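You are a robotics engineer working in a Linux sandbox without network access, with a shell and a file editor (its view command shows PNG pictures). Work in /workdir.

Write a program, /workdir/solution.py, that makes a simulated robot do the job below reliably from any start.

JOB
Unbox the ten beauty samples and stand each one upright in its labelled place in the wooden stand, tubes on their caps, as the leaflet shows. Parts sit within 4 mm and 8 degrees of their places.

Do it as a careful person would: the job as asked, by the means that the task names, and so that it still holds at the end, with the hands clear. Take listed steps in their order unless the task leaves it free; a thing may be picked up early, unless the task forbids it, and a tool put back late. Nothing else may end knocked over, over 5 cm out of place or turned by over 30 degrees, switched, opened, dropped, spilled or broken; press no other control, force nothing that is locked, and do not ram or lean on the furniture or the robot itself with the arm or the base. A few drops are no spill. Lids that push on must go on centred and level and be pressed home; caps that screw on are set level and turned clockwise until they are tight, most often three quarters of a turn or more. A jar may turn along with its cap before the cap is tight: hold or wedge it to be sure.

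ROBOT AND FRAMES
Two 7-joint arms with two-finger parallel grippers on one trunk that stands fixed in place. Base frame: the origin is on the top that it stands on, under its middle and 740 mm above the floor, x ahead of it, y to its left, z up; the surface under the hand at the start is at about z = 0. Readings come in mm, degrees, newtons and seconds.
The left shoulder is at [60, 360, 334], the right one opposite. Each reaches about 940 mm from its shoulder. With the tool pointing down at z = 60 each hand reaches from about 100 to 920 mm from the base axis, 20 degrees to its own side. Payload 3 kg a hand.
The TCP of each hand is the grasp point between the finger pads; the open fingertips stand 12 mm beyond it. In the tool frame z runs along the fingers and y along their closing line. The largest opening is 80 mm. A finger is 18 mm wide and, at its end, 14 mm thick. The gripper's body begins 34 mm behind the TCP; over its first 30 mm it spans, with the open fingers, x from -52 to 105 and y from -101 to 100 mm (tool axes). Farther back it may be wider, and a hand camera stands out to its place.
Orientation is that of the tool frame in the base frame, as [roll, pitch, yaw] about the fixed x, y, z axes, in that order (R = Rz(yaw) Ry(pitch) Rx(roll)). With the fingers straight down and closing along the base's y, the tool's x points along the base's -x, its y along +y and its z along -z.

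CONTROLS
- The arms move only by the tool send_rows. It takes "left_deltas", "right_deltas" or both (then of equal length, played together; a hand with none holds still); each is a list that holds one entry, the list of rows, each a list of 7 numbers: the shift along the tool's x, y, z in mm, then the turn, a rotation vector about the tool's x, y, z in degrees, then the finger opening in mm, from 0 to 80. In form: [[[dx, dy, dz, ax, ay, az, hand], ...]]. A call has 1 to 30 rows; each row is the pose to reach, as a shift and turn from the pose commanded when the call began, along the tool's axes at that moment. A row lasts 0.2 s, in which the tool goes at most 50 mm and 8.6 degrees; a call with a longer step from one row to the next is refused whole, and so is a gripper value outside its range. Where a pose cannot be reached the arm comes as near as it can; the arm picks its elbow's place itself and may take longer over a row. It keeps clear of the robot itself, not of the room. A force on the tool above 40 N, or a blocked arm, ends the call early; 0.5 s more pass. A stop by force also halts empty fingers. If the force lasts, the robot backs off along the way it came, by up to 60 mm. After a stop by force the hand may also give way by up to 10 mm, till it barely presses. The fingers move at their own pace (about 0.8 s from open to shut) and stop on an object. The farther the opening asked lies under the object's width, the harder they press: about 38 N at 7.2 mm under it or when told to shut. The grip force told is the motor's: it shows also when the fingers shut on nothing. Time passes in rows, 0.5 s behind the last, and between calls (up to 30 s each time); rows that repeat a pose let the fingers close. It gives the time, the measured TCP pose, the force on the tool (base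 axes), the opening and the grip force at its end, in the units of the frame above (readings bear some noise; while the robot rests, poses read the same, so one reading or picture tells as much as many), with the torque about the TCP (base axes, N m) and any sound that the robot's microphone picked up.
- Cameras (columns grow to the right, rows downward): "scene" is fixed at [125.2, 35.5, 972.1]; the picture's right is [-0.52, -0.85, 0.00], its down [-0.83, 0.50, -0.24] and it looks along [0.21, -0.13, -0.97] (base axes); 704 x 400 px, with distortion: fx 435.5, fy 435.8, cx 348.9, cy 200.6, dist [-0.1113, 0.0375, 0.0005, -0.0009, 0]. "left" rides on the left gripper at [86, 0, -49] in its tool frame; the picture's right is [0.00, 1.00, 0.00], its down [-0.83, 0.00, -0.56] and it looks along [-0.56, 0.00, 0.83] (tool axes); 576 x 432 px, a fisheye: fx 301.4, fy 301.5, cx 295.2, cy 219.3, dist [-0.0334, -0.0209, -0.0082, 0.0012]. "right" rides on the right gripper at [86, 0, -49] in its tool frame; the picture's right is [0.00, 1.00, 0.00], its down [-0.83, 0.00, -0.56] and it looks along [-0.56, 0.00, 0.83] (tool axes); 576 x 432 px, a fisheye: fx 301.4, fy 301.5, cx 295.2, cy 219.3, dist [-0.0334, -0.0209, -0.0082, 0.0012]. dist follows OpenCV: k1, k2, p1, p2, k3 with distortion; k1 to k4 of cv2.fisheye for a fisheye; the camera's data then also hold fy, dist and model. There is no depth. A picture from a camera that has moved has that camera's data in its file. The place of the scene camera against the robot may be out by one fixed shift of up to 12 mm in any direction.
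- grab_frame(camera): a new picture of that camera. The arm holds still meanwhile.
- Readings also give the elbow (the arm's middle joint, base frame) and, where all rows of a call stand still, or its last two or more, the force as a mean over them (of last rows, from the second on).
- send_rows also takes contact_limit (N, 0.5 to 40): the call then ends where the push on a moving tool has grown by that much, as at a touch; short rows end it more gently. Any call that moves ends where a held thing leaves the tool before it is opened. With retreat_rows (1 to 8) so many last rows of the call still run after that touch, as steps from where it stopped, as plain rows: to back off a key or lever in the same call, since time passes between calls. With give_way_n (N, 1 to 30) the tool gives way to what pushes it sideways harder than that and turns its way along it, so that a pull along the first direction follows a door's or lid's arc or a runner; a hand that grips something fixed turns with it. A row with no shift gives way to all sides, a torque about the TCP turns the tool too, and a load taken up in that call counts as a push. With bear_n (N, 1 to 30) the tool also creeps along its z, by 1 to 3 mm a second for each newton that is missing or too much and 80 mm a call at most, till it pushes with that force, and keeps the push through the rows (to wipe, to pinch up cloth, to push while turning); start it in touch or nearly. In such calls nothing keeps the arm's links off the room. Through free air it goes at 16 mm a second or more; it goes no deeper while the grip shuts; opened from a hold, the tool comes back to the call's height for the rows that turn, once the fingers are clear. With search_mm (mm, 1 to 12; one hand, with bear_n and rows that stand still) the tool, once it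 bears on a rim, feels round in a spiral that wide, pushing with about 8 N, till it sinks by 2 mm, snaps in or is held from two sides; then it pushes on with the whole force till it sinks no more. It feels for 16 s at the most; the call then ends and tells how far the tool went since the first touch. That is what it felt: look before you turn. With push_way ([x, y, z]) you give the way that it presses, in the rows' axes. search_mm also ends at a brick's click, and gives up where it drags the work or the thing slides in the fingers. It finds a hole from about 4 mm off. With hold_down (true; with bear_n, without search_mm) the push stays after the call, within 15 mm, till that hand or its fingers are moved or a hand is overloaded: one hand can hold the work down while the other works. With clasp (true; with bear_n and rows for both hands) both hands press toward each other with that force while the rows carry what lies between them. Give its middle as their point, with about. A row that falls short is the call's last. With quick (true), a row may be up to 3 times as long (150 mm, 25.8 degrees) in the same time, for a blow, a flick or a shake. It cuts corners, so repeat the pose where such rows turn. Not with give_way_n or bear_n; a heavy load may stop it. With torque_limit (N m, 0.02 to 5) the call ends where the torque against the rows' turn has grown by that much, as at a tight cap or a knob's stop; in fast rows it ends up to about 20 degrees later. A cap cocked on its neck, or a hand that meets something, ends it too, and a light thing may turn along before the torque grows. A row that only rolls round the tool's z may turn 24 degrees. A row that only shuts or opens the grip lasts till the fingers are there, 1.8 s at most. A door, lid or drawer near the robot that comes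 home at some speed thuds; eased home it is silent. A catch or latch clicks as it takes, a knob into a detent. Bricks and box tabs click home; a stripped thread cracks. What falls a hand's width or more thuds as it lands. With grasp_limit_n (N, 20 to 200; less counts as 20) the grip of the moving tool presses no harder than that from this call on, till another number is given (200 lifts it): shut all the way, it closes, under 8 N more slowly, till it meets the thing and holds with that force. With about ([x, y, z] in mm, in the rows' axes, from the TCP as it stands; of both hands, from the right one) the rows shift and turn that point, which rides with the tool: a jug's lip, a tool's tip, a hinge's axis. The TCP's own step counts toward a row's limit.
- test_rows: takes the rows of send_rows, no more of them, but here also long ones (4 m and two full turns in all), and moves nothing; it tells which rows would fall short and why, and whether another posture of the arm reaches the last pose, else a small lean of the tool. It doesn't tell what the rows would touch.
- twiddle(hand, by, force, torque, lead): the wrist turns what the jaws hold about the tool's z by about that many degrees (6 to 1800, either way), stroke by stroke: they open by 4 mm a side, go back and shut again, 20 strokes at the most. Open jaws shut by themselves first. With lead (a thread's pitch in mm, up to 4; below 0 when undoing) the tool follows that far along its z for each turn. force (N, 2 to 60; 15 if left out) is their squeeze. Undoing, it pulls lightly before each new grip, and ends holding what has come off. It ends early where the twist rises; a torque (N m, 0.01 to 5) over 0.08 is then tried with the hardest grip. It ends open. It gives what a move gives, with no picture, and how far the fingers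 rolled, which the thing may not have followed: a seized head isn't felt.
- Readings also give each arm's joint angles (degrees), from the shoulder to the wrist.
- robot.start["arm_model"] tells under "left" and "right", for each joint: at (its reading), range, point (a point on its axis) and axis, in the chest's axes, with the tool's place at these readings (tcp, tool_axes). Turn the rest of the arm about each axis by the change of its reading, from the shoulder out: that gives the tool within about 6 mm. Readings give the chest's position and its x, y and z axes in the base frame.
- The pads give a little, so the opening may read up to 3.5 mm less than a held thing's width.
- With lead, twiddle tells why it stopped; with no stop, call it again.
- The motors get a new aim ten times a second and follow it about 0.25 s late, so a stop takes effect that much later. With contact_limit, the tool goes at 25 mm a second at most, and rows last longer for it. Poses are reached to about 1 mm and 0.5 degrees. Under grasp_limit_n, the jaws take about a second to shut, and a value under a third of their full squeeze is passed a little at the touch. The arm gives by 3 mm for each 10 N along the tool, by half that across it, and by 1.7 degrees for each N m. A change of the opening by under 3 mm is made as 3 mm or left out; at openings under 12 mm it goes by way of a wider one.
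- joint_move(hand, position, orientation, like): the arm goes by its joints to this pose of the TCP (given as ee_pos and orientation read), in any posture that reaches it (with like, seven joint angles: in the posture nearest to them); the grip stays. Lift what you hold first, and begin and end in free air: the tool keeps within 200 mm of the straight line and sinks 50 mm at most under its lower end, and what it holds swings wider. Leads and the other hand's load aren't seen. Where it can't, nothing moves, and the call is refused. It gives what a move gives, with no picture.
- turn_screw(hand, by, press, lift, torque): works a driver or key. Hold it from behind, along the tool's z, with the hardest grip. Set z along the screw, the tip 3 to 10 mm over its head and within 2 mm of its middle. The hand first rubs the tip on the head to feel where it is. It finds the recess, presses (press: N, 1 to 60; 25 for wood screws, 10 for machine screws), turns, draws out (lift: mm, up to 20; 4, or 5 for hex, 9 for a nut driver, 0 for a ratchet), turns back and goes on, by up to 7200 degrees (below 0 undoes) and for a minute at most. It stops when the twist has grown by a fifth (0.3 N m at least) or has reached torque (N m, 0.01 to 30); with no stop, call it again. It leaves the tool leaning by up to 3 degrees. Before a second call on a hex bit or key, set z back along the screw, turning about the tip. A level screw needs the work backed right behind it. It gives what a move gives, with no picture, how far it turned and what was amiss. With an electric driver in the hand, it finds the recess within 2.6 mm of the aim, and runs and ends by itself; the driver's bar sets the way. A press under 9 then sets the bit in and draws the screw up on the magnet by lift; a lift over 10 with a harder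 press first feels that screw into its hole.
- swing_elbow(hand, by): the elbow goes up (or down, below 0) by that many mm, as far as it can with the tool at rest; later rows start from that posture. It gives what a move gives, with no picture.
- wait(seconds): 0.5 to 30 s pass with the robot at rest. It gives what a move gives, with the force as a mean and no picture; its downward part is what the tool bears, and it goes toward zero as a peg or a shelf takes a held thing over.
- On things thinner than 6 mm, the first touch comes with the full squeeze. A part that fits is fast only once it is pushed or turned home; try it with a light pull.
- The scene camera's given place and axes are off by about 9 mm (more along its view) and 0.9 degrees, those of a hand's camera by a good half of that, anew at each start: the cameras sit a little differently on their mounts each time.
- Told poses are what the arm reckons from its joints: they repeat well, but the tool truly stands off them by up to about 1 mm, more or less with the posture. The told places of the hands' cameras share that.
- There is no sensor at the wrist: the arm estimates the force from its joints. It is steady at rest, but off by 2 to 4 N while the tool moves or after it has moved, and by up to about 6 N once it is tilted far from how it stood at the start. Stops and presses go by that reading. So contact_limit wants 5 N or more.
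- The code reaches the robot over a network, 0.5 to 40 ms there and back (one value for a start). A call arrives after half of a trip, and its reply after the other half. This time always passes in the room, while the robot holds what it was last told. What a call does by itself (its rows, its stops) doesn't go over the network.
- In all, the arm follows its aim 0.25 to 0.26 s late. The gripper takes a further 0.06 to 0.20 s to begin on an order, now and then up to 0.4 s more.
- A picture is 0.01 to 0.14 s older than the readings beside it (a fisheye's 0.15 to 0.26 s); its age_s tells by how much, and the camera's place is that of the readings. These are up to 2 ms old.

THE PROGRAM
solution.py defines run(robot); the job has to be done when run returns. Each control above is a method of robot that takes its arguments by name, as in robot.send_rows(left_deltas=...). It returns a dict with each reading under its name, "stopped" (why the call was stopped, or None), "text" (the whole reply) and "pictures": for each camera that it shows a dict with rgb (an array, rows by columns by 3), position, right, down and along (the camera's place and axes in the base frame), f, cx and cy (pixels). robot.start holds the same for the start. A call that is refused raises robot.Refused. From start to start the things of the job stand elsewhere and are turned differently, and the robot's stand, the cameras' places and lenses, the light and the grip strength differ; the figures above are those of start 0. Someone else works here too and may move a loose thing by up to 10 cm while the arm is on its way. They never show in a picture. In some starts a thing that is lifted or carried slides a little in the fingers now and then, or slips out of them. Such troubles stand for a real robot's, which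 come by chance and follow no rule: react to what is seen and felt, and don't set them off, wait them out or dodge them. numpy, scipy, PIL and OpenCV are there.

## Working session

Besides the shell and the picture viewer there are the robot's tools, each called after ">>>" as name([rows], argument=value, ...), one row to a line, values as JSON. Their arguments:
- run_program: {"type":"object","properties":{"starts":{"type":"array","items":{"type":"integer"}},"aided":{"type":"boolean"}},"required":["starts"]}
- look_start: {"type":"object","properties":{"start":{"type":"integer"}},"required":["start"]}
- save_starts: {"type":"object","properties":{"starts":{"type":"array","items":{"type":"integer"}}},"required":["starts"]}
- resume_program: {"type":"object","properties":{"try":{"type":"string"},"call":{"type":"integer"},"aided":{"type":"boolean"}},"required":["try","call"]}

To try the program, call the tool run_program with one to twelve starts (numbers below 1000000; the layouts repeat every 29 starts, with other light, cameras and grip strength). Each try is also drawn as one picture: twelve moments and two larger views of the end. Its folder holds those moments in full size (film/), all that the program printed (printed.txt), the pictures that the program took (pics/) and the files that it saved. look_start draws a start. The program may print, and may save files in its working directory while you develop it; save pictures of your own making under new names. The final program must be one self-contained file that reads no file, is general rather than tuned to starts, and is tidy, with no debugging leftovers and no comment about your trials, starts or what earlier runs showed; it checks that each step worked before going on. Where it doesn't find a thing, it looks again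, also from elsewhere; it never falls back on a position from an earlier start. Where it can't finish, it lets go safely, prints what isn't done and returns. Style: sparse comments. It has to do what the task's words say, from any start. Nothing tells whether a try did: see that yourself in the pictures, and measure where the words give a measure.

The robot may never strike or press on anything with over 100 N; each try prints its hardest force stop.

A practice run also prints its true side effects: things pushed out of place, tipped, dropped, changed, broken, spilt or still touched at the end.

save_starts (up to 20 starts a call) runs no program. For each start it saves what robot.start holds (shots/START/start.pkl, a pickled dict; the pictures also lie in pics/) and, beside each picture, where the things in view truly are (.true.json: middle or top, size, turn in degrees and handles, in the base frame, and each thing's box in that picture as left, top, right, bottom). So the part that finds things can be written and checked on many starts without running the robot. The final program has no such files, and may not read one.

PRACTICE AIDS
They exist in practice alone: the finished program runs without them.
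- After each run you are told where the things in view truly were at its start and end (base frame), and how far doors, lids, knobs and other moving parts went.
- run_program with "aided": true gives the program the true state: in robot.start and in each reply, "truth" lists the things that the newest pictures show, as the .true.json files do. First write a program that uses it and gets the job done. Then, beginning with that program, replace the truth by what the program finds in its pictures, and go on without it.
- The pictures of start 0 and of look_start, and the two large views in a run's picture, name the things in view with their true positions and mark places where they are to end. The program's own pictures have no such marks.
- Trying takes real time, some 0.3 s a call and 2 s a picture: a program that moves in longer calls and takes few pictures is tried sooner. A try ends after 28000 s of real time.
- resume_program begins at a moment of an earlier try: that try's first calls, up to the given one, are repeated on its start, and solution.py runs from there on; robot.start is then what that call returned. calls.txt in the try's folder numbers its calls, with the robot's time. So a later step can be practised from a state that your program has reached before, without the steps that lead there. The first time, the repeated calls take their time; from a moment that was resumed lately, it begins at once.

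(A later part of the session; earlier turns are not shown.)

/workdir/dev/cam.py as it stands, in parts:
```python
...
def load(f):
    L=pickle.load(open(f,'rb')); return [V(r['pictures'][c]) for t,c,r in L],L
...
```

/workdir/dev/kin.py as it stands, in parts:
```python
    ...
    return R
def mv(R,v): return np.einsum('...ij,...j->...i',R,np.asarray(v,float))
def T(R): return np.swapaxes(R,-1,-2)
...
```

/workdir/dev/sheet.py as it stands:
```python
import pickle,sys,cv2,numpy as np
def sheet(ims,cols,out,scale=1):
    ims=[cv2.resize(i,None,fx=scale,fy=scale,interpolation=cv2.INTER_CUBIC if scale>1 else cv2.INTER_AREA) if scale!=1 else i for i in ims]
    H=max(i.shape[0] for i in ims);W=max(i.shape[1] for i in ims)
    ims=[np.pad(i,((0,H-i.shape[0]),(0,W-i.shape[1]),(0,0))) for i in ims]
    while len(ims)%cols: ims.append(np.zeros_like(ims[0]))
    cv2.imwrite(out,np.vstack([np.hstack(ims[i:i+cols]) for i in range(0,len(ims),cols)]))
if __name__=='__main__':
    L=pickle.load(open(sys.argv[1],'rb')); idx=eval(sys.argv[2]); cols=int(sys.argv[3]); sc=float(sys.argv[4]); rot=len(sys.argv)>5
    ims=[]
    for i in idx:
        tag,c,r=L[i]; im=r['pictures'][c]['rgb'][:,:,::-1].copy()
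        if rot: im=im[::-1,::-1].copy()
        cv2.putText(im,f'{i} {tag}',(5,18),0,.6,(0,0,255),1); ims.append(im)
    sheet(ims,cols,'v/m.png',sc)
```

View /workdir/v/m.png

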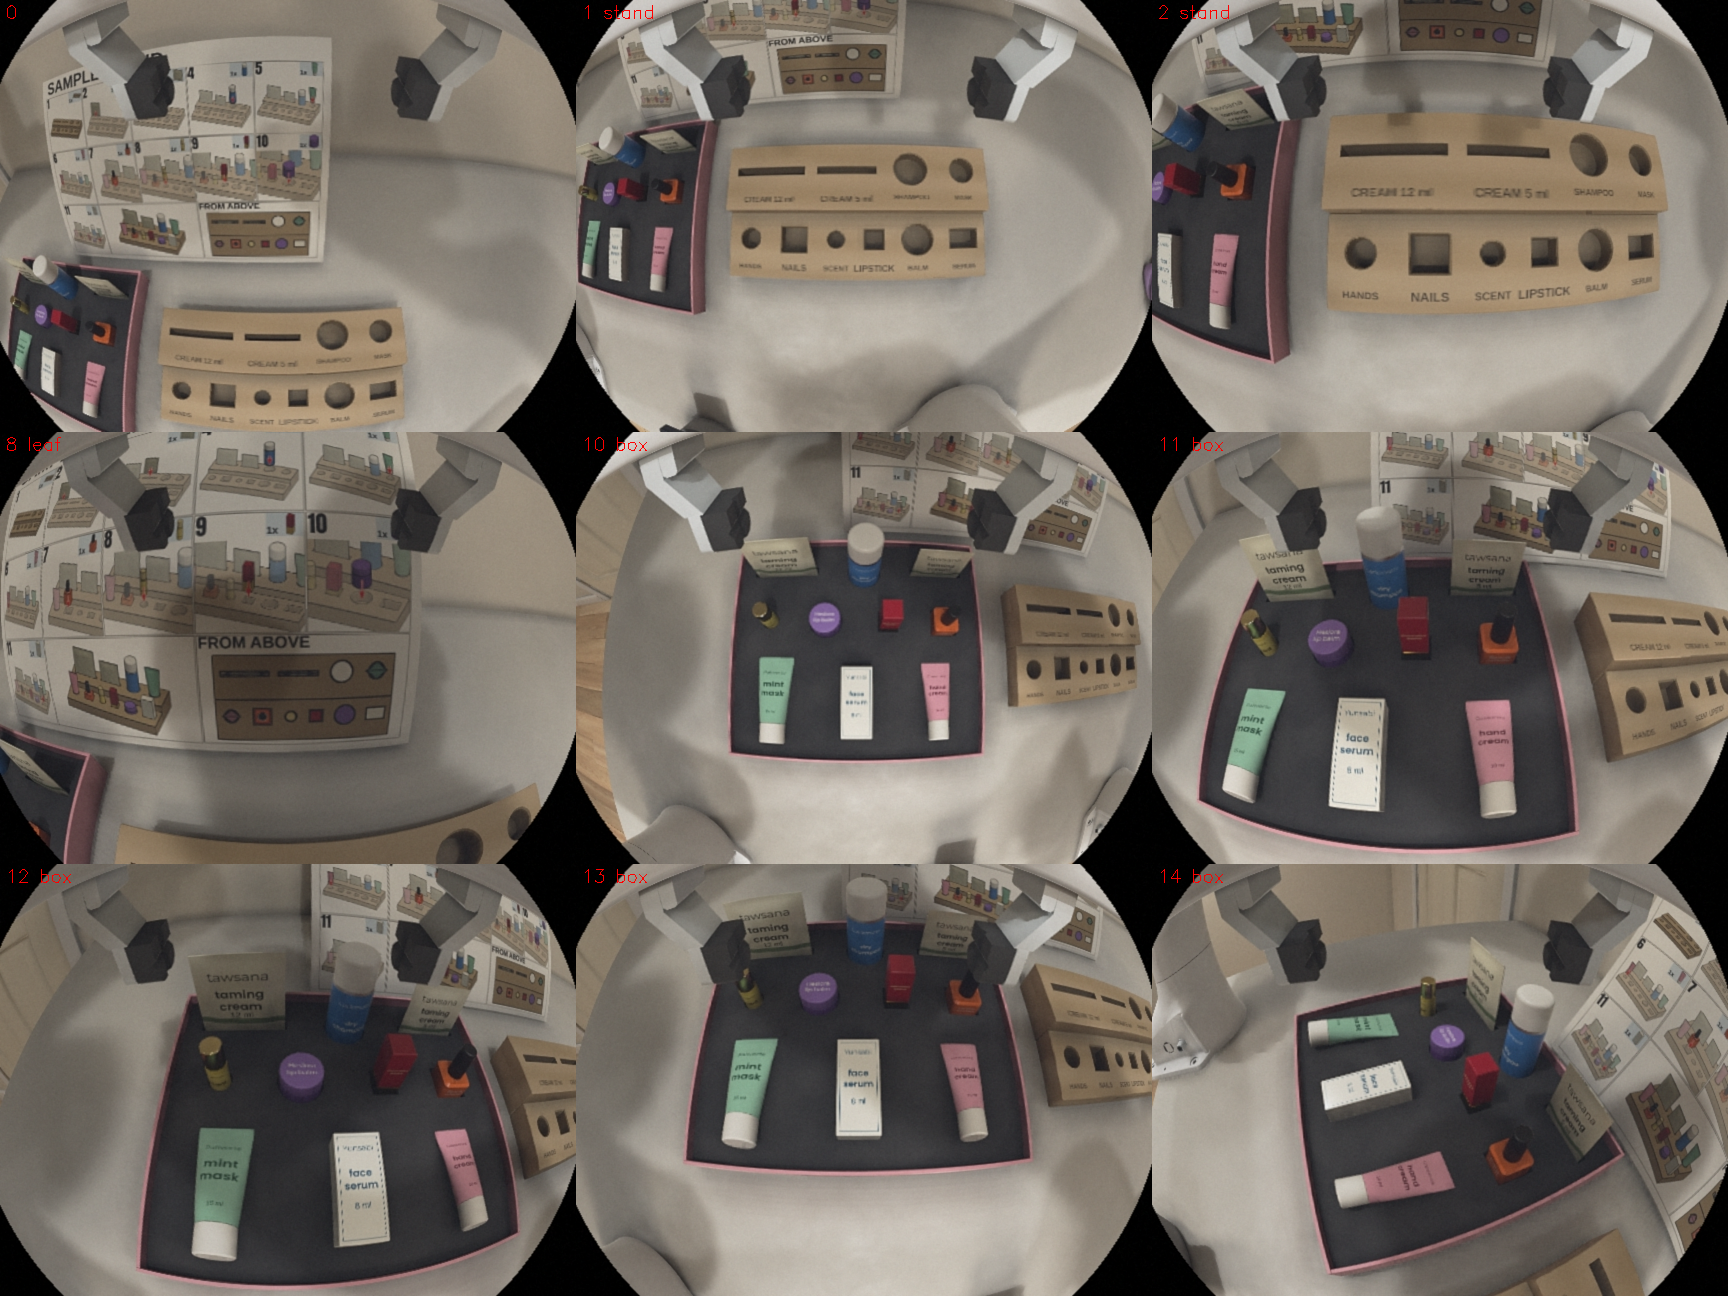

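View /workdir/start0/pics/000_scene.png

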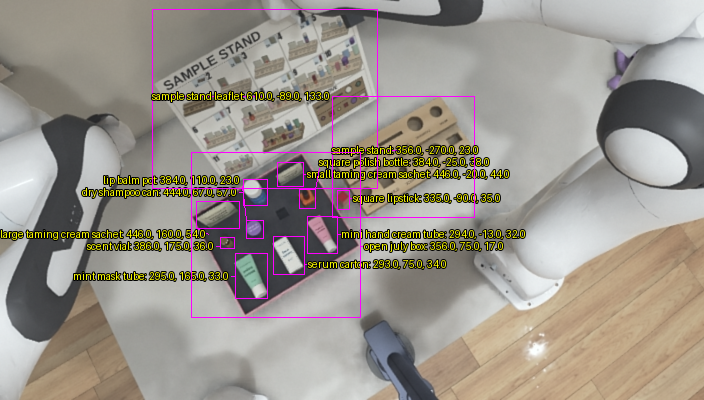

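```bash
cd /workdir; cat > dev/lay.py <<'E'
import json,glob,numpy as np
def layout(s):
    T={}
    for c in('scene','left','right'):
        for t in json.load(open(f'/workdir/shots/{s}/pics/000_{c}.true.json'))['things']: T[t['name']]=t
    return T
if __name__=='__main__':
  import pickle
  for s in range(29):
    T=layout(s); g=lambda k:[t for n,t in T.items() if k in n]
    b=g('july'); st=[t for n,t in T.items() if n=='sample stand']; l=g('leaflet')
    f=lambda a:(a[0]['centre'][:2],a[0]['yaw']) if a else None
    loose=[(n.split()[-1],t['centre'],t['yaw'],t['tilt']) for n,t in T.items() if t['foot_top_z'][0]<2 and 'stand' not in n and 'july' not in n]
    S=pickle.load(open(f'shots/{s}/start.pkl','rb'))
    print(s,len(T),'box',f(b),'st',f(st),'leaf',f(l),loose,np.round(S['left_ee_pos']),np.round(S['right_ee_pos']))
E
python3 dev/lay.py | sed 's/\.0//g'
```

```text
0 13 box ([356, 75], -90) st ([356, -270], -90) leaf ([610, -89], -89) [('lipstick', [335, -90, 35], -166, 0)] [513. 271. 335.] [ 575. -202.  357.]
1 13 box ([306, 125], -90) st ([306, -220], -90) leaf ([560, -70], -88) [('lipstick', [272, -40, 35], -21, 0)] [555. 364. 322.] [478. -83. 270.]
2 13 box ([356, 125], -90) st ([356, -220], -90) leaf ([612, -66], -90) [] [534. 367. 265.] [556. -66. 345.]
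3 13 box ([356, 75], -90) st ([356, -270], -90) leaf ([600, -97], -90) [] [565. 363. 265.] [ 550. -180.  354.]
4 13 box ([356, 175], -90) st ([356, -170], -90) leaf ([607, -18], -93) [] [504. 444. 334.] [599.   9. 277.]
5 13 box ([306, 125], -90) st ([306, -220], -90) leaf ([562, -83], -92) [('lipstick', [279, -40, 35], 73, 0)] [495. 378. 251.] [483. -44. 254.]
6 13 box ([306, 125], -90) st ([306, -220], -90) leaf ([568, -55], -91) [] [435. 339. 331.] [ 536. -100.  270.]
7 13 box ([356, 125], -90) st ([356, -220], -90) leaf ([612, -29], -91) [] [474. 285. 343.] [ 678. -109.  287.]
8 13 box ([356, 125], -90) st ([356, -220], -90) leaf ([609, -84], -89) [] [575. 349. 266.] [ 550. -142.  268.]
9 13 box ([356, 125], -90) st ([356, -220], -90) leaf ([619, -29], -87) [] [461. 316. 307.] [555. -76. 294.]
10 13 box ([356, 125], -90) st ([356, -220], -90) leaf ([621, -72], -90) [] [521. 424. 296.] [ 666. -159.  334.]
11 12 box ([356, 125], -90) st None leaf ([627, -14], -88) [('bottle', [378, -38, 34], -112, 0)] [485. 366. 349.] [ 676. -117.  335.]
12 13 box ([356, 125], -90) st ([356, -220], -90) leaf ([619, -36], -93) [] [450. 290. 358.] [ 473. -106.  260.]
13 13 box ([306, 125], -90) st ([306, -220], -90) leaf ([564, -77], -88) [('lipstick', [259, -34, 35], -155, 0)] [544. 418. 270.] [553. -26. 276.]
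14 13 box ([306, 175], -90) st ([306, -170], -90) leaf ([568, -67], -91) [('bottle', [283, 8, 34], 122, 0)] [498. 451. 307.] [483. -40. 272.]
15 13 box ([306, 25], -90) st ([306, -320], -90) leaf ([570, -261], -87) [('lipstick', [302, -137, 35], 75, 0)] [619. 201. 255.] [ 478. -252.  332.]
16 13 box ([356, 125], -90) st ([356, -220], -90) leaf ([608, -2], -88) [('bottle', [308, -40, 34], -40, 0)] [509. 439. 336.] [ 555. -145.  290.]
17 13 box ([306, 125], -90) st ([306, -220], -90) leaf ([565, -110], -85) [] [581. 373. 279.] [478. -78. 266.]
18 13 box ([356, 225], -90) st ([356, -120], -90) leaf ([619, 42], -92) [] [390. 536. 335.] [655. -20. 336.]
19 12 box ([306, 75], -90) st None leaf ([567, -74], -95) [] [504. 315. 252.] [ 640. -158.  361.]
20 13 box ([356, 174], -102) st ([356, -170], -90) leaf ([630, 26], -91) [('bottle', [326, 13, 34], -113, 0), ('vial', [390, 326, 32], -142, 0)] [429. 421. 341.] [656. -65. 300.]
21 13 box ([356, 125], -90) st ([356, -220], -90) leaf ([616, -60], -95) [] [454. 327. 324.] [666. -96. 295.]
22 13 box ([306, 75], -90) st ([306, -270], -90) leaf ([577, -72], -90) [] [560. 309. 342.] [ 540. -147.  268.]
23 13 box ([356, 125], -90) st ([356, -220], -90) leaf ([616, -89], -92) [] [602. 356. 258.] [580. -57. 337.]
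24 13 box ([356, 225], -90) st ([356, -120], -90) leaf ([620, 19], -93) [] [481. 469. 296.] [645.  62. 278.]
25 12 box None st ([306, -320], -90) leaf ([574, -112], -88) [('lipstick', [322, -138, 35], -147, 0)] [533. 251. 347.] [ 576. -265.  342.]
26 13 box ([306, 225], -90) st ([306, -120], -90) leaf ([557, 60], -92) [] [350. 476. 359.] [644.  17. 251.]
27 13 box ([306, 175], -90) st ([306, -170], -90) leaf ([568, 41], -87) [('vial', [351, 361, 8], 1, 90)] [410. 409. 360.] [634. -50. 302.]
28 12 box None st ([306, -120], -90) leaf ([573, 95], -92) [('bottle', [277, 59, 34], -85, 0), ('lipstick', [354, 64, 35], 42, 0)] [459. 517. 322.] [586.   8. 326.]
```

```bash
cd /workdir; python3 dev/sheet.py runs/004_start2/log.pkl "[16,17,18,19]" 2 1.5 r; python3 - <<'E'
import pickle
L=pickle.load(open('runs/004_start2/log.pkl','rb'))
for i,(t,c,r) in enumerate(L): print(i,t,c,r['state']['left_opening'],r['state']['right_opening'])
S=pickle.load(open('shots/2/start.pkl','rb'))
for h in('left','right'): print(h,[j['range'] for j in S['arm_model'][h]['joints']] if 'joints' in S['arm_model'][h] else S['arm_model'][h])
print(L[0][2]['pictures'][L[0][1]].keys()); print(S.keys())
E
```

```text
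Traceback (most recent call last):
  File "<stdin>", line 3, in <module>
KeyError: 'state'
```

View /workdir/v/m.png

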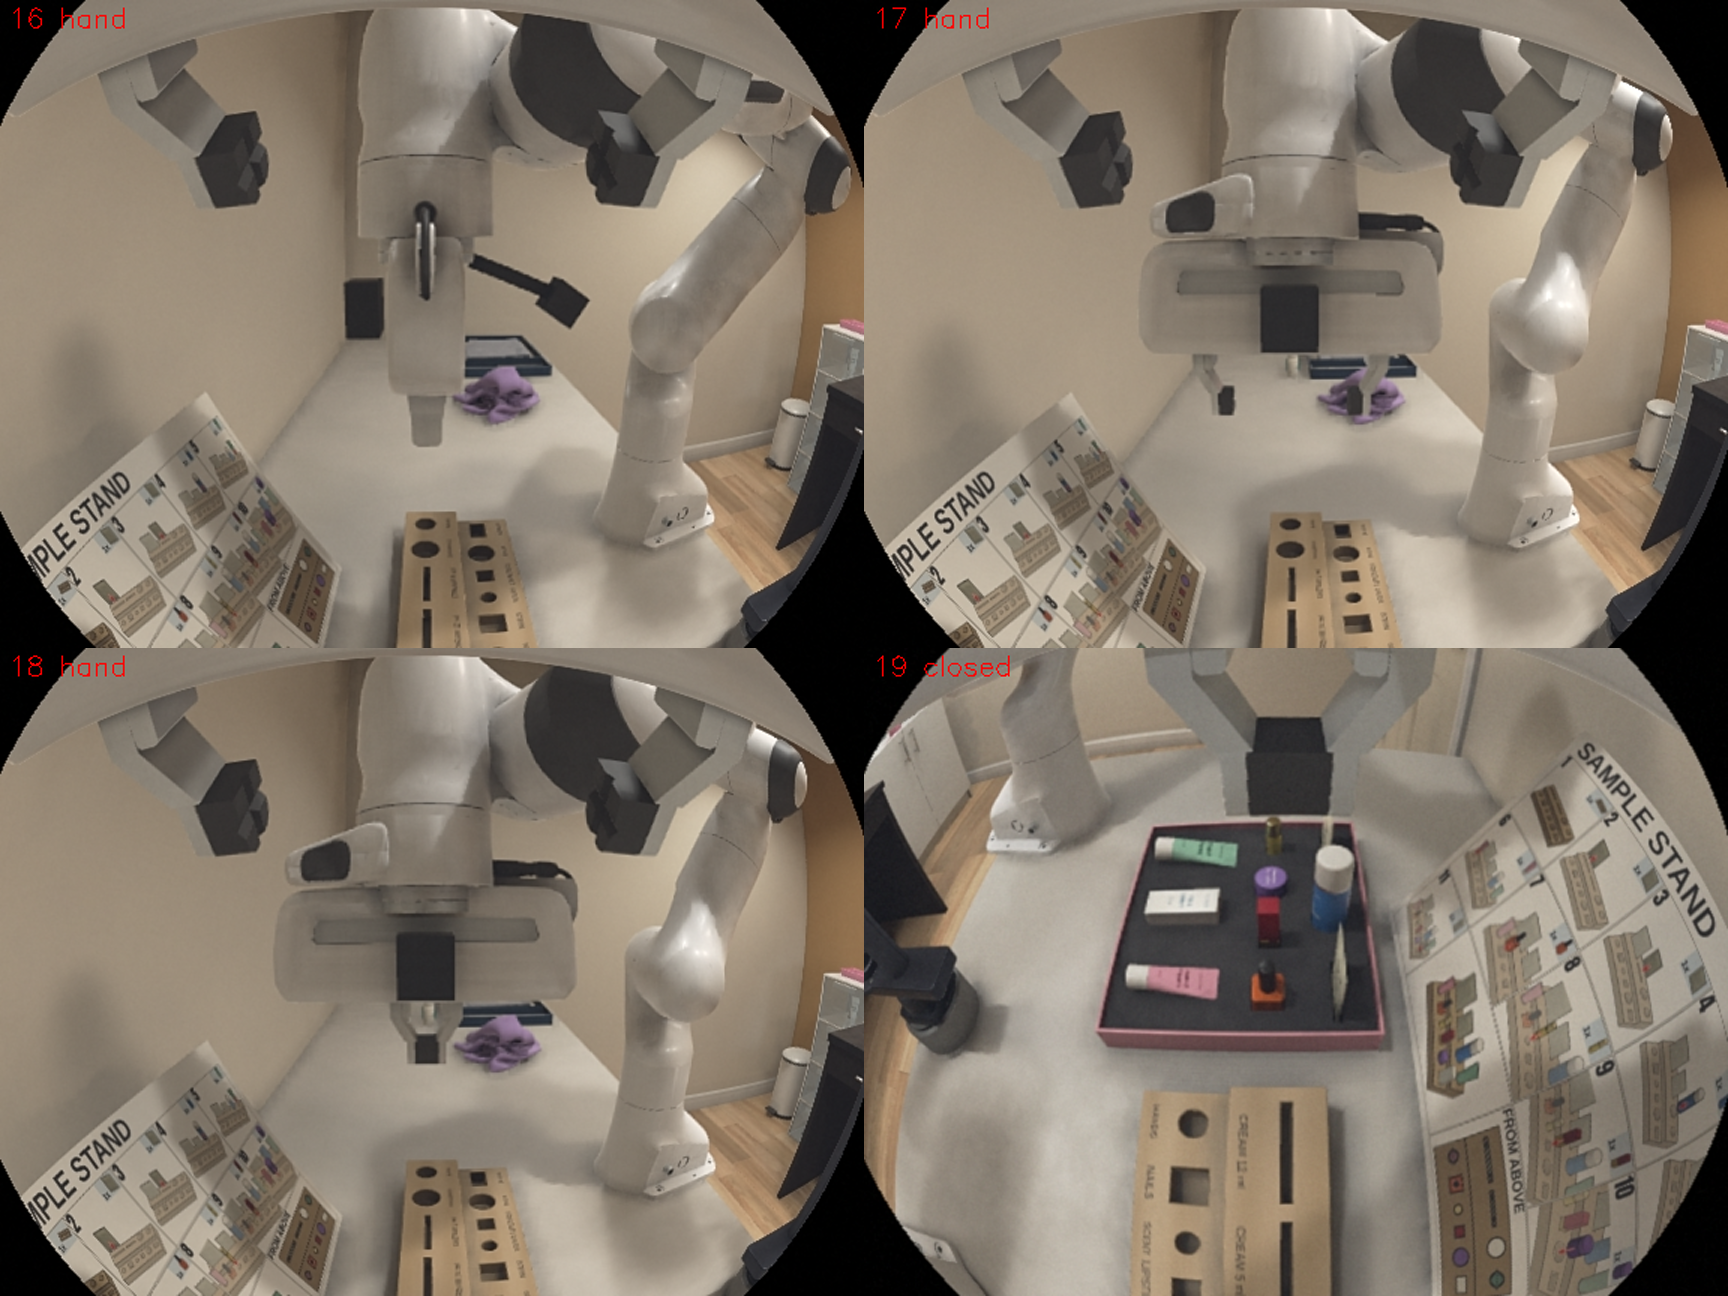

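```bash
cd /workdir; python3 - <<'E'
import pickle
L=pickle.load(open('runs/004_start2/log.pkl','rb'))
print([(i,t,c) for i,(t,c,r) in enumerate(L)])
S=pickle.load(open('shots/2/start.pkl','rb'))
print(S['arm_model']['left'])
print([j['range'] for j in S['arm_model']['right']['joints']])
print({k:v for k,v in L[0][2]['pictures'][L[0][1]].items() if k!='rgb'}); print(S.keys())
print({k:v for k,v in S['pictures']['scene'].items() if k!='rgb'})
E
ls runs/009_start2 runs/009_start2/film; head -c 1500 runs/009_start2/calls.txt
```

```text
[(0, '', 'right'), (1, 'stand', 'right'), (2, 'stand', 'right'), (3, 'stand', 'right'), (4, 'stand', 'right'), (5, 'stand', 'right'), (6, 'stand', 'right'), (7, 'stand', 'right'), (8, 'leaf', 'right'), (9, 'leaf', 'right'), (10, 'box', 'right'), (11, 'box', 'right'), (12, 'box', 'right'), (13, 'box', 'right'), (14, 'box', 'right'), (15, 'box', 'left'), (16, 'hand', 'left'), (17, 'hand', 'left'), (18, 'hand', 'left'), (19, 'closed', 'right')]
{'at': [-0.99, -7.59, 0.19, 137.95, -0.04, 49.68, -0.79], 'range': [[-164.0, 164.0], [-99.0, 99.0], [-164.0, 164.0], [6.0, 174.0], [-164.0, 164.0], [-33.0, 179.0], [-209.0, 119.0]], 'point': [[60.0, 360.0, 0.0], [60.0, 360.0, 0.0], [18.3, 359.3, 313.3], [100.1, 360.4, 324.2], [446.0, 365.3, 138.3], [446.0, 365.3, 138.3], [534.0, 366.6, 31.3]], 'axis': [[0.0, 0.0, -1.0], [-0.0172, 0.9999, 0.0], [0.132, 0.0023, -0.9912], [-0.0139, 0.9999, 0.0004], [-0.7619, -0.0109, 0.6476], [-0.0135, 0.9999, 0.0009], [0.0008, -0.0009, 1.0]], 'slides': [False, False, False, False, False, False, False], 'tcp': [533.9, 366.7, -68.7], 'tool_axes': [[-1.0, 0.0003, 0.0008], [0.0003, 1.0, 0.0009], [-0.0008, 0.0009, -1.0]]}
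runs/009_start2:
calls.txt
film
film.png
pics
printed.txt
solution.py

runs/009_start2/film:
00_0s.png
01_6s.png
02_12s.png
03_17s.png
04_22s.png
05_28s.png
06_41s.png
07_46s.png
08_53s.png
09_58s.png
10_63s.png
11_68s.png
1 1.7 s joint_move
2 3.4 s joint_move
3 5.7 s joint_move
4 6.6 s send_rows
5 6.6 s grab_frame
6 8.7 s joint_move
7 9.6 s send_rows
8 9.6 s grab_frame
9 11.6 s joint_move
10 13.3 s joint_move
11 14.3 s send_rows
12 14.3 s grab_frame
13 16.7 s joint_move
14 17.6 s send_rows
15 17.6 s grab_frame
16 20.1 s joint_move
17 21.9 s joint_move
18 24.1 s joint_move
19 25.4 s send_rows
20 25.4 s grab_frame
21 27.8 s send_rows
22 28.9 s send_rows
23 30.2 s send_rows
24 31.5 s send_rows
25 31.5 s grab_frame
26 34.4 s joint_move
27 35.3 s send_rows
28 35.3 s grab_frame
29 38.2 s joint_move
30 39.3 s send_rows
31 40.6 s send_rows
32 42.4 s send_rows
33 43.9 s send_rows
34 45.2 s send_rows
35 46.5 s joint_move
36 47.8 s send_rows
37 47.8 s grab_frame
38 50.2 s send_rows
39 51.3 s send_rows
40 52.6 s send_rows
41 54.1 s send_rows
42 54.1 s grab_frame
43 57.0 s joint_move
44 57.9 s send_rows
45 58.0 s grab_frame
46 60.9 s joint_move
47 62.2 s send_rows
48 63.5 s send_rows
49 65.5 s send_rows
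50 66.8 s send_rows
51 68.1 s send_rowsTraceback (most recent call last):
  File "<stdin>", line 6, in <module>
KeyError: 'joints'
```

```bash
cd /workdir; python3 - <<'E'
import pickle
L=pickle.load(open('runs/004_start2/log.pkl','rb'))
S=pickle.load(open('shots/2/start.pkl','rb'))
print(S['arm_model']['right']['range'],S['arm_model']['right']['point'][0])
print({k:v for k,v in L[0][2]['pictures'][L[0][1]].items() if k!='rgb'}); print(list(S.keys()))
print({k:v for k,v in S['pictures']['scene'].items() if k!='rgb'})
for s in range(0,40,4):
    S=pickle.load(open(f'shots/{s}/start.pkl','rb')); print(s,S['chest position'],S['arm_model']['right']['point'][0],S['arm_model']['left']['point'][0],S['pictures']['scene']['position'])
E
ls runs/009_start2/pics | head -50 | tr '\n' ' '; tail -n 12 runs/009_start2/printed.txt | cut -c1-300
```

```text
[[-164.0, 164.0], [-99.0, 99.0], [-164.0, 164.0], [6.0, 174.0], [-164.0, 164.0], [-33.0, 179.0], [-209.0, 119.0]] [60.0, -360.0, 0.0]
{'position': array([ 332.9, -221. ,  398.1]), 'right': array([-0.0017,  1.    ,  0.002 ]), 'down': array([8.248e-01, 3.000e-04, 5.655e-01]), 'along': array([ 0.5655,  0.0026, -0.8248]), 'f': 301.4, 'cx': 295.2, 'cy': 219.3, 'fy': 301.5, 'dist': array([-0.0334, -0.0209, -0.0082,  0.0012]), 'model': 'fisheye', 'age_s': 0.171}
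['stopped', 'text', 't', 'left_ee_pos', 'left_orientation', 'left_force', 'left_moment', 'left_opening', 'left_grip_force', 'left_joint angles', 'left_elbow', 'right_ee_pos', 'right_orientation', 'right_force', 'right_moment', 'right_opening', 'right_grip_force', 'right_joint angles', 'right_elbow', 'chest position', 'chest axes', 'pictures', 'arm_model']
{'position': array([111.5,  82. , 993.3]), 'right': array([-0.4789, -0.8779,  0.    ]), 'down': array([-0.8551,  0.4665, -0.2262]), 'along': array([ 0.1986, -0.1083, -0.9741]), 'f': 470.3, 'cx': 348.9, 'cy': 200.6, 'fy': 470.6, 'dist': array([-0.1113,  0.0375,  0.0005, -0.0009,  0.    ]), 'model': 'radial', 'age_s': 0.067}
0 [0.3, 0.1, 333.9] [60.0, -360.0, 0.0] [60.0, 360.0, 0.0] [125.2  35.5 972.1]
4 [0.0, -0.1, 334.1] [60.0, -360.0, 0.0] [60.0, 360.0, 0.0] [  1.3 168.8 940.6]
8 [0.1, -0.1, 334.0] [60.0, -360.0, 0.0] [60.0, 360.0, 0.0] [ 178.2 -716.8  459. ]
12 [-0.1, -0.0, 333.9] [60.0, -360.0, 0.0] [60.0, 360.0, 0.0] [ 52.1 602.7 672.5]
16 [-0.1, 0.0, 333.9] [60.0, -360.0, 0.0] [60.0, 360.0, 0.0] [  93.5  111.2 1016. ]
20 [0.1, 0.0, 334.1] [60.0, -360.0, 0.0] [60.0, 360.0, 0.0] [148.  115.6 986.9]
24 [0.1, 0.1, 333.9] [60.0, -360.0, 0.0] [60.0, 360.0, 0.0] [117.8 659.3 795.4]
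28 [-0.1, 0.0, 334.0] [60.0, -360.0, 0.0] [60.0, 360.0, 0.0] [ 63.6 296.3 986.5]
32 [0.2, 0.0, 333.9] [60.0, -360.0, 0.0] [60.0, 360.0, 0.0] [-21.   90.5 998.7]
36 [-0.1, -0.1, 334.0] [60.0, -360.0, 0.0] [60.0, 360.0, 0.0] [ -25.8 1172.4  432.4]
000_left.json 000_left.png 000_right.json 000_right.png 000_scene.json 000_scene.png 006_left.json 006_left.png 009_left.json 009_left.png 014_left.json 014_left.png 018_left.json 018_left.png 024_right.json 024_right.png 030_right.json 030_right.png 034_left.json 034_left.png 045_right.json 045_right.png 051_right.json 051_right.png 055_left.json 055_left.png   File "solution.py", line 91, in job
    jm('right',[g[0],g[1],250],R); b.move('right',np.array(g)+[0,0,45],op=op,hold=1); b.snap('right','pre '+name,name)
    ~~^^^^^^^^^^^^^^^^^^^^^^^^^^^
  File "solution.py", line 78, in jm
    b.last=robot.joint_move(hand=h,position=[float(x) for x in p],orientation=Rot.from_matrix(R).as_euler('xyz',degrees=True).tolist(),like=[float(x) for x in q])
           ~~~~~~~~~~~~~~~~^^^^^^^^^^^^^^^^^^^^^^^^^^^^^^^^^^^^^^^^^^^^^^^^^^^^^^^^^^^^^^^^^^^^^^^^^^^^^^^^^^^^^^^^^^^^^^^^^^^^^^^^^^^^^^^^^^^^^^^^^^^^^^^^^^^^^^^
           ~~~~~~~~~~~~^^
Refused: it found no way there; nothing moved
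```

```bash
mkdir -p /workdir/src && cd /workdir/src && cat > a_geometry.py <<'E'
"""Stands the ten beauty samples from the box in the wooden stand, in the leaflet's order.

Lengths are in mm, angles in degrees, poses are 4 x 4 matrices in the base frame.
"""
import heapq
import itertools
from collections import namedtuple
from functools import cache

import cv2
import numpy as np
from scipy.spatial import ConvexHull
from scipy.spatial.transform import Rotation

X, Y, Z = 0, 1, 2
UP = np.array([0.0, 0.0, 1.0])


class Setback(Exception):
    """A step did not work out."""


# ---------------------------------------------------------------- geometry

def rot(axis, degrees):
    angle = np.radians(np.asarray(degrees, float))
    i, j = (axis + 1) % 3, (axis + 2) % 3
    matrix = np.zeros(angle.shape + (3, 3))
    matrix[..., axis, axis] = 1
    matrix[..., i, i] = matrix[..., j, j] = np.cos(angle)
    matrix[..., j, i] = np.sin(angle)
    matrix[..., i, j] = -np.sin(angle)
    return matrix


def pose(place=(0, 0, 0), turn=np.eye(3)):
    place, turn = np.asarray(place, float), np.asarray(turn, float)
    frame = np.zeros(np.broadcast_shapes(place.shape[:-1], turn.shape[:-2]) + (4, 4))
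    frame[..., :3, :3], frame[..., :3, 3], frame[..., 3, 3] = turn, place, 1
    return frame


def spun(axis, degrees):
    return pose(turn=rot(axis, degrees))


def inverse(frame):
    return np.linalg.inv(frame)


def carry(frame, points):
    return np.asarray(points, float) @ np.swapaxes(frame[..., :3, :3], -1, -2) + frame[..., None, :3, 3]


def times(matrices, vectors):
    return np.einsum('...ij,...j->...i', matrices, np.asarray(vectors, float))


def raised(frame, height):
    return pose(height * UP) @ frame


def from_step(step):
    """The pose that a shift and a rotation vector stand for."""
    step = np.asarray(step, float)
    return pose(step[..., :3], Rotation.from_rotvec(step[..., 3:], degrees=True).as_matrix())


def step_between(start, end):
    change = inverse(start) @ end
    return np.r_[change[:3, 3], Rotation.from_matrix(change[:3, :3]).as_rotvec(degrees=True)]


def size(vectors):
    return np.linalg.norm(vectors, axis=-1)


def unit(vectors):
    return vectors / (size(vectors)[..., None] + 1e-12)


def tilt_of(frame):
    return np.degrees(np.arccos(np.clip(frame[2, 2], -1, 1)))


def grid(*axes):
    return np.stack(np.meshgrid(*axes, indexing='ij'), -1).reshape(-1, len(axes)).astype(float)


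BEVELS = unit(np.delete(grid(*[(-1, 0, 1)] * 3), 13, 0))


class Hull:
    """A convex solid."""

    def __init__(self, corners, colour=None):
        self.corners, self.colour = np.asarray(corners, float), colour
        hull = ConvexHull(self.corners)
        self.faces, self.face_normals = self.corners[hull.simplices], hull.equations[:, :3]
        self.normals = np.unique(np.vstack([self.face_normals, BEVELS]).round(4), axis=0)
        self.extent = (self.corners @ self.normals.T).max(0)
        low, high = self.corners.min(0), self.corners.max(0)
        self.middle, self.half = (low + high) / 2, (high - low) / 2

    def distance(self, points):
        return (points @ self.normals.T - self.extent).max(-1)

    def hides(self, eye, points):
        """Whether the lines of sight from the eye to the points pass through the solid."""
        room = self.extent - 0.2 - self.normals @ eye
        rate = (points - eye) @ self.normals.T + 1e-9
        enter = np.where(rate < 0, room / rate, 0).max(-1)
        return np.maximum(enter, 0) < np.minimum(np.where(rate > 0, room / rate, 1).min(-1), 1)

    @cache
    def skin(self, spacing):
        """Points spread over the surface, and the normals there."""
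        points, normals = [self.corners], [unit(self.corners - self.middle)]
        for face, normal in zip(self.faces, self.face_normals):
            shares = np.linspace(0, 1, int(2 * size(face - np.roll(face, 1, 0)).max() / spacing) + 2)
            shares = grid(shares, shares)
            points.append(face[0] + shares[shares.sum(1) < 1.001] @ (face[1:] - face[0]))
            normals.append(np.tile(normal, (len(points[-1]), 1)))
        points, normals = np.vstack(points), np.vstack(normals)
        kept = np.unique(np.round(points / spacing), axis=0, return_index=True)[1]
        return points[kept], normals[kept]


def block(x, y, z, colour=None):
    return Hull(grid(x, y, z), colour)


def lofted(colour, sides, *sections):
    """A solid through sections (z, half depth, half width): rectangles with 4 sides, else ellipses."""
    angles = np.arange(sides) * 2 * np.pi / sides
    ring = grid((-1, 1), (-1, 1)) if sides == 4 else np.c_[np.cos(angles), np.sin(angles)]
    return Hull(np.vstack([np.c_[ring * half, np.full(sides, z)] for z, *half in sections]), colour)


def barrel(colour, diameter, low, high):
    return lofted(colour, 24, (low, diameter / 2, diameter / 2), (high, diameter / 2, diameter / 2))


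def placed(frame, hulls):
    return [(frame, hull) for hull in hulls]


def clearance(points, radii, solids, enough=40.0):
    """The least gap between balls and placed solids, counted up to enough."""
    gap = enough
    if solids:
        radii = np.broadcast_to(radii, len(points))
        low, high = points.min(0) - radii.max(), points.max(0) + radii.max()
        for frame, hull in solids:
            turn, place = frame[:3, :3], frame[:3, 3]
            middle, half = turn @ hull.middle + place, abs(turn) @ hull.half + max(gap, 0)
            if (middle + half > low).all() and (middle - half < high).all():
                near = np.flatnonzero(abs(points[:, Z] - middle[Z]) - radii < half[Z])
                for axis in (X, Y):
                    near = near[abs(points[near, axis] - middle[axis]) - radii[near] < half[axis]]
                if len(near):
                    gap = min(gap, (hull.distance((points[near] - place) @ turn) - radii[near]).min())
    return gap
E
cat > b_things.py <<'E'


# ---------------------------------------------------------------- the things
# A thing's frame is at the middle of its foot, with z up and its label facing -x.

Hole = namedtuple('Hole', 'x y top depth width round')
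HOLE_DEPTH = 20
FOAM_TOP, POCKET_FLOOR = 24, 4
ANY_WAY, BOTH_WAYS, BY_FACES = range(0, 360, 10), (0, 90, 180, 270), (90, 270)


class Thing:
    def __init__(self, name, hulls):
        self.name, self.hulls, self.pose = name, hulls, None
        self.corners = np.vstack([hull.corners for hull in hulls])

    def solids(self):
        return [] if self.pose is None else placed(self.pose, self.hulls)


class Sample(Thing):
    """symmetry: the turn about z that leaves its shape alone; ways, heights: where the fingers can hold it."""

    def __init__(self, name, hulls, hole, packed, symmetry, ways, heights):
        super().__init__(name, hulls)
        self.hole, self.packed, self.symmetry, self.ways, self.heights = hole, packed, symmetry, ways, heights
        self.length = self.corners[:, Z].max()
        self.skin = np.vstack([hull.skin(4)[0] for hull in hulls])
        self.seat = pose((hole.x, hole.y, hole.top - HOLE_DEPTH))
        self.thin = self.corners[:, X].max() < 5
        self.done = False


def sachet(width, thickness, length):
    return [lofted('cream', 4, (0, 0.6, width / 2), (length, 0.6, width / 2)),
            lofted('cream', 12, *[(z * length, t * thickness / 2, width / 2 - 2)
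                                  for z, t in ((0.02, 0.2), (0.2, 0.72), (0.5, 1), (0.8, 0.72), (0.98, 0.2))])]


def tube(colour, diameter, cap, width, length):
    return [barrel('white', diameter, 0, cap),
            lofted(colour, 24, (cap, diameter / 2, diameter / 2), (length, 0.8, width / 2))]


def make_samples():
    def pocket(x, y):
        return pose((x, y, POCKET_FLOOR))

    def lying(x, y, z, tilt):
        return pose((x, y, z), rot(Y, tilt))

    return [
        Sample('large sachet', sachet(75, 8, 100), Hole(45, 98.5, 46, 9.6, 80, False),
               pocket(90, 85), 180, BY_FACES, (88, 92, 96)),
        Sample('small sachet', sachet(60, 6, 80), Hole(45, 12, 46, 8.6, 65, False),
               pocket(90, -95), 180, BY_FACES, (70, 74, 78)),
        Sample('shampoo can', [barrel('blue', 35, 0, 70), barrel('white', 34.5, 70, 106)],
               Hole(46.4, -58.4, 46, 38, 38, True), pocket(88, -8), 10, ANY_WAY, (92, 98)),
        Sample('mask tube', tube('mint', 27, 22, 39, 95), Hole(46.5, -118.7, 46, 30, 30, True),
               lying(-108, 90, 40.5, 99), 180, BOTH_WAYS, (76, 82, 88)),
        Sample('hand cream', tube('pink', 22, 20, 32, 85), Hole(-30, 123.5, 28, 25, 25, True),
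               lying(-104, -88, 38.5, 99), 180, BOTH_WAYS, (68, 74, 80)),
        Sample('nail polish', [block((-14, 14), (-14, 14), (0, 36), 'orange'), barrel('black', 15, 36, 68)],
               Hole(-30, 71.1, 28, 31, 31, False), pocket(28, -100), 90, ANY_WAY, (58, 62, 66)),
        Sample('scent vial', [barrel('yellow', 17, 0, 44), barrel('gold', 16, 44, 64)],
               Hole(-30, 24, 28, 20, 20, True), pocket(30, 100), 10, ANY_WAY, (56, 60, 64)),
        Sample('lipstick', [block((-10, 10), (-10, 10), (0, 24), 'black'), block((-10, 10), (-10, 10), (28, 70), 'red')],
               Hole(-30, -18.1, 28, 23, 23, False), pocket(28, -35), 90, BOTH_WAYS, (60, 64, 68, 71)),
        Sample('lip balm', [barrel('purple', 34, 0, 38)], Hole(-30, -67.4, 28, 37, 37, True),
               pocket(28, 35), 10, ANY_WAY, (36, 39, 42)),
        Sample('serum carton', [block((-10, 10), (-16, 16), (0, 75), 'white')], Hole(-30, -122.6, 28, 23, 35, False),
               lying(-100.5, 0, 34, 90), 180, BOTH_WAYS, (62, 67, 72)),
    ]


STAND = [block((-75, 75), (-150, 150), (0, 28)), block((0, 75), (-150, 150), (0, 46))]
BOX_HALF, BOX_TOP = (128, 145), 34
BOX = ([block((-128, 128), (-145, 145), (0, FOAM_TOP))]
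       + [block((x - 1.5, x + 1.5), (-145, 145), (0, BOX_TOP)) for x in (-126.5, 126.5)]
       + [block((-128, 128), (y - 1.5, y + 1.5), (0, BOX_TOP)) for y in (-143.5, 143.5)])
LEAFLET = [block((0, 150), (-450, 450), (0, 300))]
LEAFLET_LEAN = 27
ROOM = placed(pose(), [block((-300, 1500), (-1500, 1500), (-100, 0)), block((760, 1000), (-1500, 1500), (0, 1500)),
                       block((-70, 60), (-60, 60), (0, 1000))])
TOPMOST = 135
E
cat > c_arm.py <<'E'


# ---------------------------------------------------------------- the arms

DOWN = np.diag([-1.0, 1.0, -1.0])
FINGERTIP = 12
FINGER = np.array([(x, y, z) for x in (-9, 9) for y, z in ((0, 12), (14, 12), (27, -24), (27, -34), (0, -8), (8, -34))])
FINGERS = {side: Hull(FINGER * (1, side, 1)) for side in (-1, 1)}
PALM = [lofted(None, 4, (-34, 21, 102), (-60, 24, 102), (-100, 31, 102)),
        block((-52, -25), (-17, 17), (-78, -37)),
        block((76, 113), (-17, 17), (-78, -38)),
        block((25, 90), (-8, 8), (-105, -65)),
        lofted(None, 12, (-102, 88, 88), (-145, 88, 88))]
FINGER_SKIN = FINGERS[1].skin(4)[0]
PALM_SKIN = np.vstack([hull.skin(spacing)[0] for hull, spacing in zip(PALM, (9, 8, 9, 14, 25))])
LINK_RADIUS = 66


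def hand_solids(tool, opening):
    return placed(tool, PALM) + [(tool @ pose((0, side * opening / 2, 0)), FINGERS[side]) for side in FINGERS]


def hand_balls(tool, opening):
    finger = FINGER_SKIN + (0, opening / 2, 0)
    points = np.vstack([finger, finger * (1, -1, 1), PALM_SKIN])
    return carry(tool, points), np.r_[np.zeros(2 * len(finger)), np.full(len(PALM_SKIN), 2.0)]


def ball_gap(first, second):
    return size(first[:, None] - second).min()


class Arm:
    UPPER, FORE, WRIST = np.array([82.5, 0, 316]), np.array([-82.5, 0, 384]), np.array([-88.0, 0, 207])

    def __init__(self, robot, name):
        self.robot, self.name = robot, name
        model = robot.start['arm_model'][name]
        self.limits = np.array(model['range'])
        self.shoulder = np.array(model['point'][0]) + robot.start['chest position']
        self.side = 1 if name == 'left' else -1
        self.signs = np.where(np.arange(7) % 2, 1, -self.side)
        self.read(robot.start)
        self.aim, self.asked = self.tool, min(80.0, self.opening)
        self.held, self.hold = None, None

    def read(self, reply):
        def value(key):
            return np.array(reply[f'{self.name}_{key}'], float)

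        self.tool = pose(value('ee_pos'), Rotation.from_euler('xyz', value('orientation'), degrees=True).as_matrix())
        self.joints, self.force = value('joint angles'), value('force')
        self.opening, self.squeeze = float(value('opening')), float(value('grip_force'))

    def chain(self, joints):
        turns = list(itertools.accumulate(
            (rot(Y if i % 2 else Z, angle) for i, angle in enumerate(joints * self.signs)), np.matmul))
        elbow = self.shoulder + turns[2] @ self.UPPER
        wrist = elbow + turns[3] @ self.FORE
        return turns, elbow, wrist, pose(wrist + turns[5] @ self.WRIST, turns[6])

    def tool_at(self, joints):
        return self.chain(joints)[3]

    def links(self, joints):
        """Middles of balls that cover the links: 9 for the column and upper arm, then the rest."""
        turns, elbow, wrist, tool = self.chain(joints)
        return np.vstack([np.linspace(self.shoulder * (1, 1, 0.2), self.shoulder, 5),
                          self.shoulder + np.outer((80, 160, 240, 300), turns[2][:, Z]),
                          elbow + np.outer((-40, 40), turns[3][:, Y]),
                          wrist - np.outer((300, 225, 150, 75, 0), turns[4][:, Z]),
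                          wrist + np.outer((-50, 50), turns[4][:, Y]),
                          carry(tool, [(0, 0, -215), (0, 0, -165)])])

    def margin(self, joints):
        return np.minimum(joints - self.limits[:, 0], self.limits[:, 1] - joints)

    def postures(self, tool):
        """Joint angles that reach the pose, for a range of angles of the last joint."""
        last = np.arange(self.limits[6, 0] + 4, self.limits[6, 1] - 3, 2.5) * self.signs[6]
        hand = tool[:3, :3] @ rot(Z, -last)
        span = tool[:3, 3] - times(hand, self.WRIST) - self.shoulder
        upper, fore = size(self.UPPER), size(self.FORE)
        straight = np.arcsin(self.UPPER[X] / upper) - np.arcsin(self.FORE[X] / fore)
        found = []
        with np.errstate(invalid='ignore', divide='ignore'):
            bend = np.degrees(straight + np.arccos((size(span) ** 2 - upper ** 2 - fore ** 2) / (2 * upper * fore)))
            in_fore = times(rot(Y, -bend), self.UPPER) + self.FORE
            in_hand = times(np.swapaxes(hand, 1, 2), span)
            for flip in (1, -1):
                nod = (flip * np.arccos(in_fore[:, Z] / np.hypot(in_hand[:, X], in_hand[:, Z]))
                       - np.arctan2(in_hand[:, X], in_hand[:, Z]))
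                nod = (np.degrees(nod) + 107) % 360 - 107
                across = times(rot(Y, nod), in_hand) / in_fore[:, :1]
                roll = np.degrees(np.arctan2(-across[:, Y], across[:, X]))
                arm = hand @ rot(Y, -nod) @ rot(Z, -roll) @ rot(Y, -bend)
                for back in (1, -1):
                    first = np.degrees([np.arctan2(back * arm[:, 1, 2], back * arm[:, 0, 2]),
                                        back * np.arccos(np.clip(arm[:, 2, 2], -1, 1)),
                                        np.arctan2(back * arm[:, 2, 1], -back * arm[:, 2, 0])])
                    found.append(np.c_[first.T, bend, roll, nod, last] * self.signs)
        found = np.vstack(found)
        return found[self.margin(found).min(-1) > 4]

    def strain(self, joints):
        """How awkward postures are: near a joint's end, stretched out, or with the elbow to the side."""
        tight = np.maximum(0, 1 - self.margin(joints) / (25, 25, 25, 18, 25, 25, 25))
        stretched = np.maximum(0, 1 - (joints[..., 3] - 27) / 35)
        twisted = (joints[..., [0, 2, 4]] / (130, 70, 90)) ** 2
        return 10 * (tight ** 2).sum(-1) + 10 * stretched ** 2 + twisted.sum(-1)

    def follow(self, tools):
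        """(strain, postures) for passing smoothly through the poses, or None."""
        costs = trails = None
        for tool in tools:
            found = self.postures(tool)
            if not len(found):
                return None
            strain = self.strain(found) / len(tools)
            kept = np.argsort(strain)[:60]
            found, strain = found[kept], strain[kept]
            if trails is None:
                costs, trails = strain, found[:, None]
            else:
                total = costs + (size(found[:, None] - trails[:, -1]) / 45) ** 4
                costs = total.min(1) + strain
                trails = np.concatenate([trails[total.argmin(1)], found[:, None]], 1)
        return costs.min(), trails[costs.argmin()]

    def balls(self, joints, opening, load=None):
        """Balls that cover the hand and its load, given as (sample, hold)."""
        tool = self.tool_at(joints)
        points, radii = hand_balls(tool, opening)
        if load:
            sample, hold = load
            points = np.vstack([points, carry(tool @ inverse(hold), sample.skin[::3])])
            radii = np.r_[radii, np.full(len(points) - len(radii), 2.0)]
        return points, radii

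    def load(self):
        return (self.held, self.hold) if self.held else None

    def solids(self):
        return hand_solids(self.tool, self.opening)

    def rows(self, goals, openings=None, **limits):
        """Moves through the poses, one row each; tells whether the last one was reached."""
        openings = openings or [self.asked] * len(goals)
        rows = [[*map(float, step_between(self.aim, goal)), float(opening)] for goal, opening in zip(goals, openings)]
        reply = self.robot.send_rows(**{f'{self.name}_deltas': [rows]}, **limits)
        self.read(reply)
        self.asked = openings[-1]
        miss = step_between(goals[-1], self.tool)
        reached = not reply['stopped'] and size(miss[:3]) < 4 and size(miss[3:]) < 3
        self.aim = goals[-1] if reached else self.tool
        return reached

    def line(self, start, goal, pace):
        step = step_between(start, goal)
        count = int(np.clip(np.ceil(max(size(step[:3]) / pace, size(step[3:]) / 6)), 1, 24))
        return list(start @ from_step(np.outer(np.arange(1, count + 1) / count, step)))

    def glide(self, goal, pace=30, opening=None, **limits):
        goals = self.line(self.aim, goal, pace) + [goal]
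        return self.rows(goals, None if opening is None else [opening] * len(goals), **limits)

    def settle(self, goal, within=0.3):
        """Goes to the pose and takes out what the motors leave over."""
        self.glide(goal, 10)
        for _ in range(2):
            miss = step_between(self.tool, goal)
            if size(miss[:3]) < within and size(miss[3:]) < within:
                break
            self.glide(self.aim @ from_step(miss))

    def set_fingers(self, opening):
        self.rows([self.aim], [opening])

    def swing(self, joints):
        """Goes to the posture by the joints; tells whether it got there."""
        goal = self.tool_at(joints)
        angles = Rotation.from_matrix(goal[:3, :3]).as_euler('xyz', degrees=True)
        try:
            reply = self.robot.joint_move(hand=self.name, position=goal[:3, 3].tolist(), orientation=angles.tolist(),
                                          like=joints.tolist())
        except self.robot.Refused:
            return False
        self.read(reply)
        reached = not reply['stopped'] and size(self.tool[:3, 3] - goal[:3, 3]) < 6
        self.aim = goal if reached else self.tool
        return reached
E
```

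```text
(no output)
```

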